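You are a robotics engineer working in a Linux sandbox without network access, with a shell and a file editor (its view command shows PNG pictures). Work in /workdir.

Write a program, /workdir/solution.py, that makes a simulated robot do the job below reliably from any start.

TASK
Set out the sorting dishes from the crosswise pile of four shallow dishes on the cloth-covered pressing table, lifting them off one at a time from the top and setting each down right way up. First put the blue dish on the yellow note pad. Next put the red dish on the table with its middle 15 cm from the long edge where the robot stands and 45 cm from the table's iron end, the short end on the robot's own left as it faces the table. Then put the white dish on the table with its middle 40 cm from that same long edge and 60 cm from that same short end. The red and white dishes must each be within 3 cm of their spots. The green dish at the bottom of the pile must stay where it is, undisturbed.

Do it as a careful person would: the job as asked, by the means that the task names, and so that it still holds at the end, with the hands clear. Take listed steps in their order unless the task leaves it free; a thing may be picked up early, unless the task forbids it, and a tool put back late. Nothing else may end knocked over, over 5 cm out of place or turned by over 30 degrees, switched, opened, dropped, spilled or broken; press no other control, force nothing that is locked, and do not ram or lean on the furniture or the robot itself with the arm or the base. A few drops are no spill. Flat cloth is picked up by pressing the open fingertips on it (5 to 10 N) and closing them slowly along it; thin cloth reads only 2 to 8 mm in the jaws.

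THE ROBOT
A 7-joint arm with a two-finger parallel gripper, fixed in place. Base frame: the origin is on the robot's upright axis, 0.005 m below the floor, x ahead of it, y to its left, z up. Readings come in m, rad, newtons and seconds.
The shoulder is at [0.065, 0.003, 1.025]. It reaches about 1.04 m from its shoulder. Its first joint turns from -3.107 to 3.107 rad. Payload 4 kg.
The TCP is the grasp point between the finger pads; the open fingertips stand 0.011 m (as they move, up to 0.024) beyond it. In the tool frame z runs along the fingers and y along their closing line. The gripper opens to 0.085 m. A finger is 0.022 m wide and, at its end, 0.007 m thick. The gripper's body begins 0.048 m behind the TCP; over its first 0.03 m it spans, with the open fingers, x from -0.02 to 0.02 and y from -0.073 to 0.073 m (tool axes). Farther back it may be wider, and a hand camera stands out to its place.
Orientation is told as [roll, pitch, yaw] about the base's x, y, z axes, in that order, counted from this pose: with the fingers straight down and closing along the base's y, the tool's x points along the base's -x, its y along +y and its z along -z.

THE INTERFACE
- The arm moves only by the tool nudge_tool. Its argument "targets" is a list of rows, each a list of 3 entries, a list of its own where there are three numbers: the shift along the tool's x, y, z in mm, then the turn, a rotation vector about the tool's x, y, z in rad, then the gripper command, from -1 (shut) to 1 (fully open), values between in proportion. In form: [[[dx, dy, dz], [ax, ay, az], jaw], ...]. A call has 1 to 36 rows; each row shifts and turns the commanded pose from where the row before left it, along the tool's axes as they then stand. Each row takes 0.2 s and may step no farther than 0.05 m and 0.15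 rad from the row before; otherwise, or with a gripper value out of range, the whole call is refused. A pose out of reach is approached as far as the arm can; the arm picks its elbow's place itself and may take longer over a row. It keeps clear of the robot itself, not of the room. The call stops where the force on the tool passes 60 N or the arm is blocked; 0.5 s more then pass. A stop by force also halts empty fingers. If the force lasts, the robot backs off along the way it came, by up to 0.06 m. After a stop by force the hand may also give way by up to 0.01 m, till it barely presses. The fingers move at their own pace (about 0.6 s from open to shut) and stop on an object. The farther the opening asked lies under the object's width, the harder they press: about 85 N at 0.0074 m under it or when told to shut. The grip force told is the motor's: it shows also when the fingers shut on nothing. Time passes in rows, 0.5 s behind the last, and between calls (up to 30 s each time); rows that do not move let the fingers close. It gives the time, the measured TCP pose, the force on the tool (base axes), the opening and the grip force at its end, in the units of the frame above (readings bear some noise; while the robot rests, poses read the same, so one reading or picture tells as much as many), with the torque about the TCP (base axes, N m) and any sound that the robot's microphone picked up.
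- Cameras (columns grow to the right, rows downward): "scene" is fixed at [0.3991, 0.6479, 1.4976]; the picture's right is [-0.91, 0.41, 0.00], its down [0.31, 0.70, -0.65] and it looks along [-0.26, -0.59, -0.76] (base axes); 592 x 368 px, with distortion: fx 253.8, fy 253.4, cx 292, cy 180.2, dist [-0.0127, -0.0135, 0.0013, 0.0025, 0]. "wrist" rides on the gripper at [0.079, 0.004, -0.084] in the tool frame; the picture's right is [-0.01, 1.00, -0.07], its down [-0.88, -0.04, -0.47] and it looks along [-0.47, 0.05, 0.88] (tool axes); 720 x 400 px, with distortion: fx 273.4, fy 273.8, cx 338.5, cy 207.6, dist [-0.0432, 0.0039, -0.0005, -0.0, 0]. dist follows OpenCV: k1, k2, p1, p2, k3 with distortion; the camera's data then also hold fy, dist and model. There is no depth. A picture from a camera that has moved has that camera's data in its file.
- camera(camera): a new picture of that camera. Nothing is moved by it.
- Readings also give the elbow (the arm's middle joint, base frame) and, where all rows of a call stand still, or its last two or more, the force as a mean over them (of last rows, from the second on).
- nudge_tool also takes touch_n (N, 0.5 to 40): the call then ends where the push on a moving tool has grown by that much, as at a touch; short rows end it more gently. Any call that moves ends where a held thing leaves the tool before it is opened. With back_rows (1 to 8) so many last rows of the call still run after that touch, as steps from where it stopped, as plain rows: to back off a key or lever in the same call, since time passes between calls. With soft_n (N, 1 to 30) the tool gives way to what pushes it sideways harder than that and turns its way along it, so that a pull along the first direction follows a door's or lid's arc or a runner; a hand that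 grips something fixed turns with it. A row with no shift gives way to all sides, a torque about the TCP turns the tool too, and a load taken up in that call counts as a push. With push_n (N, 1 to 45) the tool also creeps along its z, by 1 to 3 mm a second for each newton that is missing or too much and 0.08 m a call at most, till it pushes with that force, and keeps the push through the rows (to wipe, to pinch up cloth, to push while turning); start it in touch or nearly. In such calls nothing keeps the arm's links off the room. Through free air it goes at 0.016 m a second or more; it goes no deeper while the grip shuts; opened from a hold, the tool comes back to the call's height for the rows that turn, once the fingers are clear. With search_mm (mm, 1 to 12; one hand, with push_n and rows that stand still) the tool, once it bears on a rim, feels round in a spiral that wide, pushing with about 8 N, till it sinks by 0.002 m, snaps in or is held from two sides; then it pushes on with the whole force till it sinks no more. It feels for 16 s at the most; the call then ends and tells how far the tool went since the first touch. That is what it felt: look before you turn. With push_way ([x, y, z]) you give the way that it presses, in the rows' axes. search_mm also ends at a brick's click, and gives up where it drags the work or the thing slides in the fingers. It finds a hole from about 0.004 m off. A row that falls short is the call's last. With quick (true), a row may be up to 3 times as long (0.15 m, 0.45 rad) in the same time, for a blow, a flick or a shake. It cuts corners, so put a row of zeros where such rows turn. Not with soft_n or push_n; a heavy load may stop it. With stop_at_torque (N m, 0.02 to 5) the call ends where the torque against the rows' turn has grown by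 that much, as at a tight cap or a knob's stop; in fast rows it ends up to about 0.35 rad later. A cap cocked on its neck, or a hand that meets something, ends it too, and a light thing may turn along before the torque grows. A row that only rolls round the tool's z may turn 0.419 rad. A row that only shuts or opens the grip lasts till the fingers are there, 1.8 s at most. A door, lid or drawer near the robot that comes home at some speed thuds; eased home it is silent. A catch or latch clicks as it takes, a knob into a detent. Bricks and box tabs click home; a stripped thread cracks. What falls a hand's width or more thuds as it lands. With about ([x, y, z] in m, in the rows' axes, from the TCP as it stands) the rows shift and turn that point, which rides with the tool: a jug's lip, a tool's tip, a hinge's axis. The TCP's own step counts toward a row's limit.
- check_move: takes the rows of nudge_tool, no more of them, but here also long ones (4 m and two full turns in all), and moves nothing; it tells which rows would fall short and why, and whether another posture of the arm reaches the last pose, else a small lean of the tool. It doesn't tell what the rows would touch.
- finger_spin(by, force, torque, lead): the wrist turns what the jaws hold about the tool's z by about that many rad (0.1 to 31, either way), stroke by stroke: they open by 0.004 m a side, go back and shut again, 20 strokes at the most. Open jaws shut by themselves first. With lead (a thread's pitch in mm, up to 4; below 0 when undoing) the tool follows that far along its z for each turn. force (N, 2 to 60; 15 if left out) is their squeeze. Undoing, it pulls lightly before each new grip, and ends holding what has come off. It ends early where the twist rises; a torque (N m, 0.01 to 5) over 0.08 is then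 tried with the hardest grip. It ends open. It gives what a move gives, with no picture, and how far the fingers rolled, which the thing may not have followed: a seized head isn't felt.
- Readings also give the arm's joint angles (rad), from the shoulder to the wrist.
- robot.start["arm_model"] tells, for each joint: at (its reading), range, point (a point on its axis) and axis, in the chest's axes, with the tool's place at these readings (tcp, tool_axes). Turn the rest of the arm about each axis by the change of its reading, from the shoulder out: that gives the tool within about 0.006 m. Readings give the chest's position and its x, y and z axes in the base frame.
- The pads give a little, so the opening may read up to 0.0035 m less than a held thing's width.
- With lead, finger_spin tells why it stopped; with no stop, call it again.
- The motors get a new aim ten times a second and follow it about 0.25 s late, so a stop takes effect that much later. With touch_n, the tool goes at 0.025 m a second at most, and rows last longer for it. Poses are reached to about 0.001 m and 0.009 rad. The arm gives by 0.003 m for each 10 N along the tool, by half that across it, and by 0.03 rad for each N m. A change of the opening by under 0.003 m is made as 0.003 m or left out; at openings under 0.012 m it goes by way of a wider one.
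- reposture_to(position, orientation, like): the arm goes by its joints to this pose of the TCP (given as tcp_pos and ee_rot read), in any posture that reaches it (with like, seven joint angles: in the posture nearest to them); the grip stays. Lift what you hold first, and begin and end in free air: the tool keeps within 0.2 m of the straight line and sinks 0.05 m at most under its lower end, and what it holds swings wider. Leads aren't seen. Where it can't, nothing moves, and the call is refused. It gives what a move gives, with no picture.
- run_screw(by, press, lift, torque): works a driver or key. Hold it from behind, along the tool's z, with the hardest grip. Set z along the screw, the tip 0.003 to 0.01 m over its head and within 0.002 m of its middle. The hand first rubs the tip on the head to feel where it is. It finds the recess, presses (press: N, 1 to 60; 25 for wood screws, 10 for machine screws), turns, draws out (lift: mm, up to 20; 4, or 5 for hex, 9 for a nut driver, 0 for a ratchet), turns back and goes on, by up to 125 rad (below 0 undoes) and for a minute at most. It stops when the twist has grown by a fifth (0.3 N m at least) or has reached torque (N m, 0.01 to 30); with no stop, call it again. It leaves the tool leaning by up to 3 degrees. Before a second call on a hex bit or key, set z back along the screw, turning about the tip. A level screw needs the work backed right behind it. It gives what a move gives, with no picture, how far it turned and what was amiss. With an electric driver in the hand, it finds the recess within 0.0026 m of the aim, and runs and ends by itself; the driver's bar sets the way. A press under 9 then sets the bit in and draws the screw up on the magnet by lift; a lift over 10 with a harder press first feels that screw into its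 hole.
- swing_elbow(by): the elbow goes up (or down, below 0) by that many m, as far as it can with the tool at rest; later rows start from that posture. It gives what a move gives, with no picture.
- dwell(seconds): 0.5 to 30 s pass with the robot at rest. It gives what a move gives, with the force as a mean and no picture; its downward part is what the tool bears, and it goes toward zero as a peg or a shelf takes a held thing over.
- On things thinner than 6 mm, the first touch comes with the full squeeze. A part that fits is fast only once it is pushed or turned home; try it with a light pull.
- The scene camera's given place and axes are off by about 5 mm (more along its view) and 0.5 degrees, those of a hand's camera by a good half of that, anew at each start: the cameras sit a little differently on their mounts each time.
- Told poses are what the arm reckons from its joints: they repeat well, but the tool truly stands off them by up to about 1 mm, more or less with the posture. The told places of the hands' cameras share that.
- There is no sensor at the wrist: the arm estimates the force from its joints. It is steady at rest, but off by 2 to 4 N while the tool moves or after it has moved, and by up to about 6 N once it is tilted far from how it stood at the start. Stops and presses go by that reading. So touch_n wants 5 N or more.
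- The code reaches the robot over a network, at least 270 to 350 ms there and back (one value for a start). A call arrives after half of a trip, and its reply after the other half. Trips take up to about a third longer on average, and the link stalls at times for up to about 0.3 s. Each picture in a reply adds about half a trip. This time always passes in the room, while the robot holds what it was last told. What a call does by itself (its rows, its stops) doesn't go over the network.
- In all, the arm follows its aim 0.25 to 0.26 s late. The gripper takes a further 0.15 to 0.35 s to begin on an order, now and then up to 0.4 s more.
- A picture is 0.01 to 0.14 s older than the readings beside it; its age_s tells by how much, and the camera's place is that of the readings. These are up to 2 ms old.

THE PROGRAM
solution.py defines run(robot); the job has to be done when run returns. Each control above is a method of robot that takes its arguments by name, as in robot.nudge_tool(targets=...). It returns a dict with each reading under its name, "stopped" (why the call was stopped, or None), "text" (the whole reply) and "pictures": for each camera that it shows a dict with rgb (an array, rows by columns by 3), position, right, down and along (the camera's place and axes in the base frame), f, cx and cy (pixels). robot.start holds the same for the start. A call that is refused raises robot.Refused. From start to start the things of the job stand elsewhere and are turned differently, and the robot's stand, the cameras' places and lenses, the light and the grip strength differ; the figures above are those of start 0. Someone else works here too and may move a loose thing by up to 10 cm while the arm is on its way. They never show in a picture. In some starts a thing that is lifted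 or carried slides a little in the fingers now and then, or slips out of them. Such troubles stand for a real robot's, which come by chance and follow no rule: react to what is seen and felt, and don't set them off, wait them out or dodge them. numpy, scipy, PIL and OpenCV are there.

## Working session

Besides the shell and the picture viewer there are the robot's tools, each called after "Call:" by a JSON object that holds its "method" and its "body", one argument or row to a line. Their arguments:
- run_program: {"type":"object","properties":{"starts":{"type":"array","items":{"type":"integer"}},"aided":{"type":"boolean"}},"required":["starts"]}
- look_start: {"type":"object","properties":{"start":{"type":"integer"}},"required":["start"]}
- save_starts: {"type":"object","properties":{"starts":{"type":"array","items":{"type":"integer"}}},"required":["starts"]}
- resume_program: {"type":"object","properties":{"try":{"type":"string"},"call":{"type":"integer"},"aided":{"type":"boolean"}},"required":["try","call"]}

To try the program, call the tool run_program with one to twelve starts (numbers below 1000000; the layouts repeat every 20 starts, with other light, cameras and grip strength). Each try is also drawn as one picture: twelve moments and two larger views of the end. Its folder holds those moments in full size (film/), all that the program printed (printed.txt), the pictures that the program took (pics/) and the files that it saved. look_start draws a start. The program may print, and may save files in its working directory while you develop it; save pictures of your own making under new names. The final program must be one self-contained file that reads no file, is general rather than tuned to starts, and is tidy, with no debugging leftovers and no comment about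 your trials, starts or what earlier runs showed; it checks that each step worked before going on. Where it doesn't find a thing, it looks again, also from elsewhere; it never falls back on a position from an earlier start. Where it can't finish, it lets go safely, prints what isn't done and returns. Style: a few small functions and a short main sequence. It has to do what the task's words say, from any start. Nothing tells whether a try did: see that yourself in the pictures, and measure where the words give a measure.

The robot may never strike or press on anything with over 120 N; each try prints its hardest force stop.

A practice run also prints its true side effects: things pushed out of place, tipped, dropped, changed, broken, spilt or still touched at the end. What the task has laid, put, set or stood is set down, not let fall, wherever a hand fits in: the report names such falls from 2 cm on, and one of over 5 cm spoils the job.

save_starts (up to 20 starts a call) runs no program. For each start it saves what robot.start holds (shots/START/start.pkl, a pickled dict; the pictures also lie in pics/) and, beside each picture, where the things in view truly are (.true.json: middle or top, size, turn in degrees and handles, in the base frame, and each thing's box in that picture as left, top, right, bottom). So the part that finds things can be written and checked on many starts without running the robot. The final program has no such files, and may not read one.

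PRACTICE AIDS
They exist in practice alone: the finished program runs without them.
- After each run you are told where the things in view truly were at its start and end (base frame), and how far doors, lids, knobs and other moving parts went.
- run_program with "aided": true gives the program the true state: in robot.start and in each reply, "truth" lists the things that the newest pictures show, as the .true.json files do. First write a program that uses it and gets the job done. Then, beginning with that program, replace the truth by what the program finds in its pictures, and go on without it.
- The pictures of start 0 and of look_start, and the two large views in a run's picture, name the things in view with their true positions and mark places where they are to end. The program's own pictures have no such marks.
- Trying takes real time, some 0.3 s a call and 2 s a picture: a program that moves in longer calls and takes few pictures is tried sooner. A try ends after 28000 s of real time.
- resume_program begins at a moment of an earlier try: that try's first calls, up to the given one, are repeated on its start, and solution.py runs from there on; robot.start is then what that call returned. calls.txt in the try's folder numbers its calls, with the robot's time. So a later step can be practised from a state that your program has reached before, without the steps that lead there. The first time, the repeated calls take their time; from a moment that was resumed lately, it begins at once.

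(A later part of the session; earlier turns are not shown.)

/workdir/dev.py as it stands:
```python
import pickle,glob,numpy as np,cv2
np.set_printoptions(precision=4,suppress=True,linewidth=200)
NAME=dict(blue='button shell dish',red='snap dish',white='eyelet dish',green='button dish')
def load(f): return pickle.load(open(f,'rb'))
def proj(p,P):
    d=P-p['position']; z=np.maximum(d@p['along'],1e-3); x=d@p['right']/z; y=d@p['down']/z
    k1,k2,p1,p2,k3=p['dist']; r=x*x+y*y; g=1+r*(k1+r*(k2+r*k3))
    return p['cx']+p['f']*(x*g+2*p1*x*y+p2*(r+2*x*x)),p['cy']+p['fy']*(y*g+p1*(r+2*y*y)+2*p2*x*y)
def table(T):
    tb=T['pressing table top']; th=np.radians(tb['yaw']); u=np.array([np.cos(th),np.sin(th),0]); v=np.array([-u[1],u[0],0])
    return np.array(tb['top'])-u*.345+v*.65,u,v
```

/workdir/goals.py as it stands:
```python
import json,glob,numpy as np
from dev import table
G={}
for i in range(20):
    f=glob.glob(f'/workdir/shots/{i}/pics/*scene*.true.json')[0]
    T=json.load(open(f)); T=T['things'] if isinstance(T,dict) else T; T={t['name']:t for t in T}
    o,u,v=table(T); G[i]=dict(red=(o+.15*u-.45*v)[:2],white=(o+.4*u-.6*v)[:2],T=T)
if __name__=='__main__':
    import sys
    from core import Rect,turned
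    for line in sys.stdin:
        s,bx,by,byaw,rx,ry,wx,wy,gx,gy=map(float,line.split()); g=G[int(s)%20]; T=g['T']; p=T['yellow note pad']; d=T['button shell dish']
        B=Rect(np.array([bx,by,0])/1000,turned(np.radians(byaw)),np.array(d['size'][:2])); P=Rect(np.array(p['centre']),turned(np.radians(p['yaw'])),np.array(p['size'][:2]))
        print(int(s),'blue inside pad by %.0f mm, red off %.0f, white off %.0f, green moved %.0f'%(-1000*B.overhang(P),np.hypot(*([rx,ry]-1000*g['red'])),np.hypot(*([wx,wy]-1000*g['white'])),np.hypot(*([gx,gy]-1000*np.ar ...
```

Call:
{"method": "run_program", "body": {
  "starts": [100,101,102,103,104,105,106,107,108,109]
}}

```text
start 100: the program ran to its end; ended at 287 s after 141 calls; force stops 0; side effects: none; picture: runs/022_start100/film.png
truly, at the start (base frame, m): button shell dish middle [0.397, 0.313, 0.999], turned 141.0 degrees; yellow note pad middle [0.734, 0.031, 0.954], turned 52.0 degrees; snap dish middle [0.397, 0.313, 0.985], turned 51.0 degrees; pressing table top top [0.414, 0.524, 0.95], turned 51.0 degrees; eyelet dish middle [0.397, 0.313, 0.971], turned 141.0 degrees; button dish middle [0.397, 0.313, 0.957], turned 51.0 degrees
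truly, at the end (base frame, m): button shell dish middle [0.747, 0.039, 0.966], turned 94.0 degrees; yellow note pad middle [0.734, 0.031, 0.954], turned 52.0 degrees; snap dish middle [0.134, 0.496, 0.957], turned -8.0 degrees; pressing table top top [0.414, 0.524, 0.95], turned 51.0 degrees; eyelet dish middle [0.405, 0.597, 0.957], turned 150.0 degrees; pearl button middle [0.356, 0.295, 0.956], turned 51.0 degrees; pearl button middle [0.381, 0.326, 0.956], turned 51.0 degrees; pearl button middle [0.406, 0.357, 0.956], turned 51.0 degrees; button dish middle [0.397, 0.313, 0.957], turned 51.0 degrees; pearl button middle [0.387, 0.269, 0.956], turned 51.0 degrees; pearl button middle [0.412, 0.3, 0.956], turned 51.0 degrees; pearl button middle [0.437, 0.331, 0.956], turned 51.0 degrees
truly, parts that move: table iron steam key slides from 0 (shut) to 4 (open) mm: -0 at the start, -0 to -0 on the way, -0 at the end
The blue, red and white dishes are in their places.

start 101: the program ran to its end; ended at 219 s after 100 calls; force stops 0; side effects: none; picture: runs/022_start101/film.png
truly, at the start (base frame, m): button shell dish middle [0.437, -0.03, 0.985], turned 94.0 degrees; yellow note pad middle [0.575, -0.338, 0.94], turned 50.0 degrees; snap dish middle [0.437, -0.03, 0.971], turned 4.0 degrees; pressing table top top [0.602, 0.103, 0.936], turned 4.0 degrees; eyelet dish middle [0.437, -0.03, 0.957], turned 94.0 degrees; button dish middle [0.437, -0.03, 0.943], turned 4.0 degrees; pencil middle [0.681, -0.111, 0.94], turned 4.0 degrees
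truly, at the end (base frame, m): button shell dish middle [0.584, -0.333, 0.951], turned 95.0 degrees; yellow note pad middle [0.575, -0.338, 0.94], turned 50.0 degrees; snap dish middle [0.387, 0.287, 0.943], turned 4.0 degrees; pressing table top top [0.602, 0.103, 0.936], turned 4.0 degrees; eyelet dish middle [0.652, 0.155, 0.943], turned 95.0 degrees; pearl button middle [0.435, -0.01, 0.942], turned 4.0 degrees; pearl button middle [0.396, -0.013, 0.942], turned 4.0 degrees; pearl button middle [0.475, -0.007, 0.942], turned 4.0 degrees; button dish middle [0.437, -0.03, 0.943], turned 4.0 degrees; pearl button middle [0.438, -0.05, 0.942], turned 4.0 degrees; pearl button middle [0.399, -0.053, 0.942], turned 4.0 degrees; pearl button middle [0.478, -0.047, 0.942], turned 4.0 degrees; table iron steam key middle [0.712, 0.463, 1.094], slid to -0.0 (shut 0.0, open 0.004)
truly, parts that move: table iron steam key slides from 0 (shut) to 4 (open) mm: -0 at the start, -0 to -0 on the way, -0 at the end; table iron dial turns from 0 (shut) to 240 (open) degrees: 0 at the start, 0 to 0 on the way, 0 at the end
The blue, red and white dishes are in their places.

start 102: the program ran to its end; ended at 204 s after 100 calls; force stops 0; side effects: none; picture: runs/022_start102/film.png
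truly, at the start (base frame, m): button shell dish middle [0.398, 0.246, 1.0], turned 129.0 degrees; yellow note pad middle [0.622, 0.081, 0.956], turned 118.0 degrees; snap dish middle [0.398, 0.246, 0.986], turned 39.0 degrees; pressing table top top [0.459, 0.449, 0.952], turned 39.0 degrees; eyelet dish middle [0.398, 0.246, 0.972], turned 129.0 degrees; pearl button middle [0.354, 0.236, 0.957], turned 39.0 degrees; button dish middle [0.398, 0.246, 0.959], turned 39.0 degrees
truly, at the end (base frame, m): button shell dish middle [0.617, 0.087, 0.966], turned 129.0 degrees; yellow note pad middle [0.622, 0.081, 0.956], turned 118.0 degrees; snap dish middle [0.182, 0.478, 0.959], turned 39.0 degrees; pressing table top top [0.459, 0.449, 0.952], turned 39.0 degrees; eyelet dish middle [0.472, 0.517, 0.959], turned 142.0 degrees; pearl button middle [0.385, 0.261, 0.957], turned 39.0 degrees; pearl button middle [0.354, 0.236, 0.957], turned 39.0 degrees; pearl button middle [0.417, 0.286, 0.957], turned 39.0 degrees; button dish middle [0.398, 0.246, 0.959], turned 39.0 degrees; pearl button middle [0.41, 0.23, 0.957], turned 39.0 degrees; pearl button middle [0.379, 0.205, 0.957], turned 39.0 degrees; pearl button middle [0.442, 0.255, 0.957], turned 39.0 degrees
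truly, parts that move: table iron steam key slides from 0 (shut) to 4 (open) mm: -0 at the start, -0 to -0 on the way, -0 at the end
The blue, red and white dishes are in their places.

start 103: the program ran to its end; ended at 220 s after 109 calls; force stops 0; side effects: none; picture: runs/022_start103/film.png
truly, at the start (base frame, m): button shell dish middle [0.363, 0.293, 0.993], turned 141.0 degrees; yellow note pad middle [0.699, 0.225, 0.95], turned 112.0 degrees; snap dish middle [0.363, 0.293, 0.98], turned 51.0 degrees; pressing table top top [0.381, 0.505, 0.946], turned 51.0 degrees; eyelet dish middle [0.363, 0.293, 0.966], turned 141.0 degrees; button dish middle [0.363, 0.293, 0.953], turned 51.0 degrees
truly, at the end (base frame, m): button shell dish middle [0.695, 0.236, 0.96], turned 111.0 degrees; yellow note pad middle [0.699, 0.225, 0.95], turned 112.0 degrees; snap dish middle [0.102, 0.476, 0.953], turned 51.0 degrees; pressing table top top [0.381, 0.505, 0.946], turned 51.0 degrees; eyelet dish middle [0.376, 0.574, 0.953], turned 151.0 degrees; pearl button middle [0.323, 0.275, 0.951], turned 51.0 degrees; pearl button middle [0.348, 0.306, 0.951], turned 51.0 degrees; pearl button middle [0.373, 0.337, 0.951], turned 51.0 degrees; button dish middle [0.363, 0.293, 0.953], turned 51.0 degrees; pearl button middle [0.354, 0.25, 0.951], turned 51.0 degrees; pearl button middle [0.379, 0.281, 0.951], turned 51.0 degrees; pearl button middle [0.404, 0.312, 0.951], turned 51.0 degrees; table iron steam key middle [0.196, 0.832, 1.103], slid to -0.0 (shut 0.0, open 0.004)
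truly, parts that move: table iron steam key slides from 0 (shut) to 4 (open) mm: -0 at the start, -0 to -0 on the way, -0 at the end
The blue, red and white dishes are in their places.

start 104: the program ran to its end; ended at 284 s after 135 calls; force stops 0; side effects: none; picture: runs/022_start104/film.png
truly, at the start (base frame, m): button shell dish middle [0.373, 0.232, 1.0], turned 130.0 degrees; yellow note pad middle [0.732, 0.065, 0.954], turned -31.0 degrees; snap dish middle [0.373, 0.232, 0.986], turned 40.0 degrees; pressing table top top [0.431, 0.436, 0.95], turned 40.0 degrees; eyelet dish middle [0.373, 0.232, 0.972], turned 130.0 degrees; pearl button middle [0.329, 0.222, 0.956], turned 40.0 degrees; button dish middle [0.373, 0.232, 0.957], turned 40.0 degrees
truly, at the end (base frame, m): button shell dish middle [0.747, 0.055, 0.966], turned 95.0 degrees; yellow note pad middle [0.732, 0.065, 0.954], turned -31.0 degrees; snap dish middle [0.158, 0.468, 0.957], turned 40.0 degrees; pressing table top top [0.431, 0.436, 0.95], turned 40.0 degrees; eyelet dish middle [0.444, 0.507, 0.957], turned 130.0 degrees; pearl button middle [0.36, 0.248, 0.956], turned 40.0 degrees; pearl button middle [0.329, 0.222, 0.956], turned 40.0 degrees; pearl button middle [0.391, 0.273, 0.956], turned 40.0 degrees; button dish middle [0.373, 0.232, 0.957], turned 40.0 degrees; pearl button middle [0.386, 0.217, 0.956], turned 40.0 degrees; pearl button middle [0.355, 0.191, 0.956], turned 40.0 degrees; pearl button middle [0.416, 0.242, 0.956], turned 40.0 degrees
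The blue, red and white dishes are in their places.

start 105: the program ran to its end; ended at 219 s after 111 calls; force stops 0; side effects: none; picture: runs/022_start105/film.png
truly, at the start (base frame, m): button shell dish middle [0.341, 0.263, 0.994], turned 140.0 degrees; yellow note pad middle [0.581, 0.077, 0.95], turned -52.0 degrees; snap dish middle [0.341, 0.263, 0.98], turned 50.0 degrees; pressing table top top [0.361, 0.474, 0.946], turned 50.0 degrees; eyelet dish middle [0.341, 0.263, 0.967], turned 140.0 degrees; button dish middle [0.341, 0.263, 0.953], turned 50.0 degrees
truly, at the end (base frame, m): button shell dish middle [0.589, 0.068, 0.961], turned 139.0 degrees; yellow note pad middle [0.581, 0.077, 0.95], turned -52.0 degrees; snap dish middle [0.082, 0.454, 0.953], turned 49.0 degrees; pressing table top top [0.361, 0.474, 0.946], turned 50.0 degrees; eyelet dish middle [0.36, 0.546, 0.953], turned 140.0 degrees; pearl button middle [0.326, 0.276, 0.952], turned 50.0 degrees; pearl button middle [0.3, 0.245, 0.952], turned 50.0 degrees; pearl button middle [0.352, 0.306, 0.952], turned 50.0 degrees; button dish middle [0.341, 0.263, 0.953], turned 50.0 degrees; pearl button middle [0.357, 0.25, 0.952], turned 50.0 degrees; pearl button middle [0.331, 0.219, 0.952], turned 50.0 degrees; pearl button middle [0.382, 0.281, 0.952], turned 50.0 degrees
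truly, parts that move: table iron steam key slides from 0 (shut) to 4 (open) mm: -0 at the start, -0 to -0 on the way, -0 at the end
The blue, red and white dishes are in their places.

start 106: the program ran to its end; ended at 213 s after 100 calls; force stops 0; side effects: none; picture: runs/022_start106/film.png
truly, at the start (base frame, m): button shell dish middle [0.462, 0.234, 0.998], turned 133.0 degrees; yellow note pad middle [0.741, -0.077, 0.953], turned -156.0 degrees; snap dish middle [0.462, 0.234, 0.984], turned 43.0 degrees; pressing table top top [0.509, 0.441, 0.949], turned 43.0 degrees; eyelet dish middle [0.462, 0.234, 0.97], turned 133.0 degrees; pearl button middle [0.419, 0.221, 0.954], turned 43.0 degrees; pearl button middle [0.446, 0.192, 0.954], turned 43.0 degrees; button dish middle [0.462, 0.234, 0.956], turned 43.0 degrees
truly, at the end (base frame, m): button shell dish middle [0.732, -0.086, 0.964], turned 83.0 degrees; yellow note pad middle [0.741, -0.077, 0.953], turned -156.0 degrees; snap dish middle [0.229, 0.45, 0.956], turned 43.0 degrees; pressing table top top [0.509, 0.441, 0.949], turned 43.0 degrees; eyelet dish middle [0.517, 0.51, 0.956], turned 138.0 degrees; pearl button middle [0.419, 0.221, 0.954], turned 43.0 degrees; pearl button middle [0.448, 0.248, 0.954], turned 43.0 degrees; pearl button middle [0.478, 0.276, 0.954], turned 43.0 degrees; button dish middle [0.462, 0.234, 0.956], turned 43.0 degrees; pearl button middle [0.446, 0.192, 0.954], turned 43.0 degrees; pearl button middle [0.476, 0.219, 0.954], turned 43.0 degrees; pearl button middle [0.505, 0.246, 0.954], turned 43.0 degrees
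The blue, red and white dishes are in their places.

start 107: the program ran to its end; ended at 216 s after 100 calls; force stops 0; side effects: none; picture: runs/022_start107/film.png
truly, at the start (base frame, m): button shell dish middle [0.464, 0.224, 0.986], turned 131.0 degrees; yellow note pad middle [0.702, -0.079, 0.94], turned -64.0 degrees; snap dish middle [0.464, 0.224, 0.971], turned 41.0 degrees; pressing table top top [0.517, 0.43, 0.936], turned 41.0 degrees; eyelet dish middle [0.464, 0.224, 0.957], turned 131.0 degrees; pearl button middle [0.447, 0.183, 0.941], turned 41.0 degrees; pearl button middle [0.421, 0.213, 0.941], turned 41.0 degrees; button dish middle [0.464, 0.224, 0.943], turned 41.0 degrees
truly, at the end (base frame, m): button shell dish middle [0.712, -0.095, 0.951], turned 82.0 degrees; yellow note pad middle [0.702, -0.079, 0.94], turned -64.0 degrees; snap dish middle [0.236, 0.453, 0.943], turned 40.0 degrees; pressing table top top [0.517, 0.43, 0.936], turned 41.0 degrees; eyelet dish middle [0.529, 0.503, 0.943], turned 137.0 degrees; pearl button middle [0.421, 0.213, 0.941], turned 41.0 degrees; pearl button middle [0.451, 0.239, 0.941], turned 41.0 degrees; pearl button middle [0.481, 0.266, 0.941], turned 41.0 degrees; button dish middle [0.464, 0.224, 0.943], turned 41.0 degrees; pearl button middle [0.448, 0.183, 0.941], turned 41.0 degrees; pearl button middle [0.478, 0.209, 0.941], turned 41.0 degrees; pearl button middle [0.508, 0.236, 0.941], turned 41.0 degrees; table iron steam key middle [0.388, 0.783, 1.093], slid to -0.0 (shut 0.0, open 0.004)
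truly, parts that move: table iron steam key slides from 0 (shut) to 4 (open) mm: -0 at the start, -0 to -0 on the way, -0 at the end; table iron dial turns from 0 (shut) to 240 (open) degrees: 0 at the start, 0 to 0 on the way, 0 at the end
The blue, red and white dishes are in their places.

start 108: the program ran to its end; ended at 208 s after 100 calls; force stops 0; side effects: none; picture: runs/022_start108/film.png
truly, at the start (base frame, m): button shell dish middle [0.356, 0.257, 0.99], turned 133.0 degrees; yellow note pad middle [0.685, 0.027, 0.947], turned -124.0 degrees; snap dish middle [0.356, 0.257, 0.977], turned 43.0 degrees; pressing table top top [0.403, 0.464, 0.943], turned 43.0 degrees; eyelet dish middle [0.356, 0.257, 0.963], turned 133.0 degrees; button dish middle [0.356, 0.257, 0.95], turned 43.0 degrees; pencil middle [0.575, 0.323, 0.946], turned 43.0 degrees
truly, at the end (base frame, m): button shell dish middle [0.68, 0.014, 0.957], turned 133.0 degrees; yellow note pad middle [0.685, 0.027, 0.947], turned -124.0 degrees; snap dish middle [0.123, 0.471, 0.95], turned 43.0 degrees; pressing table top top [0.403, 0.464, 0.943], turned 43.0 degrees; eyelet dish middle [0.411, 0.53, 0.95], turned 132.0 degrees; pearl button middle [0.313, 0.244, 0.948], turned 43.0 degrees; pearl button middle [0.342, 0.271, 0.948], turned 43.0 degrees; pearl button middle [0.371, 0.299, 0.948], turned 43.0 degrees; button dish middle [0.356, 0.257, 0.95], turned 43.0 degrees; pearl button middle [0.34, 0.215, 0.948], turned 43.0 degrees; pearl button middle [0.369, 0.242, 0.948], turned 43.0 degrees; pearl button middle [0.399, 0.269, 0.948], turned 43.0 degrees
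The blue, red and white dishes are in their places.

start 109: the program ran to its end; ended at 303 s after 147 calls; force stops 0; side effects: none; picture: runs/022_start109/film.png
truly, at the start (base frame, m): button shell dish middle [0.375, 0.237, 0.997], turned 139.0 degrees; yellow note pad middle [0.601, 0.011, 0.953], turned -103.0 degrees; snap dish middle [0.375, 0.237, 0.983], turned 49.0 degrees; pressing table top top [0.4, 0.448, 0.949], turned 49.0 degrees; eyelet dish middle [0.375, 0.237, 0.969], turned 139.0 degrees; pearl button middle [0.333, 0.22, 0.954], turned 49.0 degrees; button dish middle [0.375, 0.237, 0.956], turned 49.0 degrees
truly, at the end (base frame, m): button shell dish middle [0.597, -0.002, 0.964], turned 138.0 degrees; yellow note pad middle [0.601, 0.011, 0.953], turned -103.0 degrees; snap dish middle [0.12, 0.43, 0.956], turned 49.0 degrees; pressing table top top [0.4, 0.448, 0.949], turned 49.0 degrees; eyelet dish middle [0.395, 0.519, 0.956], turned -34.0 degrees; pearl button middle [0.333, 0.22, 0.954], turned 49.0 degrees; pearl button middle [0.36, 0.251, 0.954], turned 49.0 degrees; pearl button middle [0.386, 0.281, 0.954], turned 49.0 degrees; button dish middle [0.375, 0.237, 0.956], turned 49.0 degrees; pearl button middle [0.364, 0.194, 0.954], turned 49.0 degrees; pearl button middle [0.39, 0.224, 0.954], turned 49.0 degrees; pearl button middle [0.416, 0.254, 0.954], turned 49.0 degrees
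The blue, red and white dishes are in their places.
```

```bash
cd /workdir && python goals.py <<'E'
100 747 39 94 134 496 405 597 397 313
101 584 -333 95 387 287 652 155 437 -30
102 617 87 129 182 478 472 517 398 246
103 695 236 111 102 476 376 574 363 293
104 747 55 95 158 468 444 507 373 232
105 589 68 139 82 454 360 546 341 263
106 732 -86 83 229 450 517 510 462 234
107 712 -95 82 236 453 529 503 464 224
108 680 14 133 123 471 411 530 356 257
109 597 -2 138 120 430 395 519 375 237
E
for s in 100 102 104 109; do echo -n "$s "; awk '{printf "%s", substr($4,1,1)}' runs/022_start$s/calls.txt; echo; grep -v "nudge_tool$\|camera$\|reposture_to$" runs/022_start$s/calls.txt | head -5; done
```

```text
100 blue inside pad by 27 mm, red off 3, white off 5, green moved 0
101 blue inside pad by 20 mm, red off 7, white off 2, green moved 0
102 blue inside pad by 45 mm, red off 4, white off 6, green moved 0
103 blue inside pad by 54 mm, red off 3, white off 5, green moved 0
104 blue inside pad by 32 mm, red off 6, white off 4, green moved 0
105 blue inside pad by 50 mm, red off 1, white off 3, green moved 0
106 blue inside pad by 26 mm, red off 4, white off 5, green moved 0
107 blue inside pad by 36 mm, red off 3, white off 3, green moved 0
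108 blue inside pad by 26 mm, red off 6, white off 8, green moved 0
109 blue inside pad by 36 mm, red off 2, white off 5, green moved 0
100 rcrcrcrcrcrncrcrcrcrcrcrncnnnnnnnnnnnnrcrcrcrcrcrcrncnnnnnnnnnrcrcrncnnnnnnnnnnnnrcrcrncnnnnnnnnnnnnnrcrcrcrcrncnnnnnnnnnnnrcrcrcrcrcrcrcrc
102 rcrcrcrcrcrcrcrcrcrcrcrncnnnnnnnnnnnrcrcrcrcrcrcrncnnnnnnnnnnnrcrcrcrcrncnnnnnnnnnnnrcrcrcrcrcrcrcrc
104 rcrcrcrcrcrcrcrcrcrcrcrncnnnnnnnnnrcrcrncnnnnnnnnnnnnnrcrcrcrcrcrcrncnnnnnnnnnrcrcrncnnnnnnnnnnnnnrcrcrcrcrncnnnnnnnnnnrcrcrcrcrcrcrcrc
109 rcrcrcrcrcrncncrcrcrcrcrncnnnnnnnnnnnnrcrcrcrcrcrcrncnnnnnnnnnnnrncrcrcrcrncnnnnnnnnnnrcrcrncnnnnnnnnrcrcrncnnnnnnnnnnnnnrcrcrcrcrcrcrncrc
```

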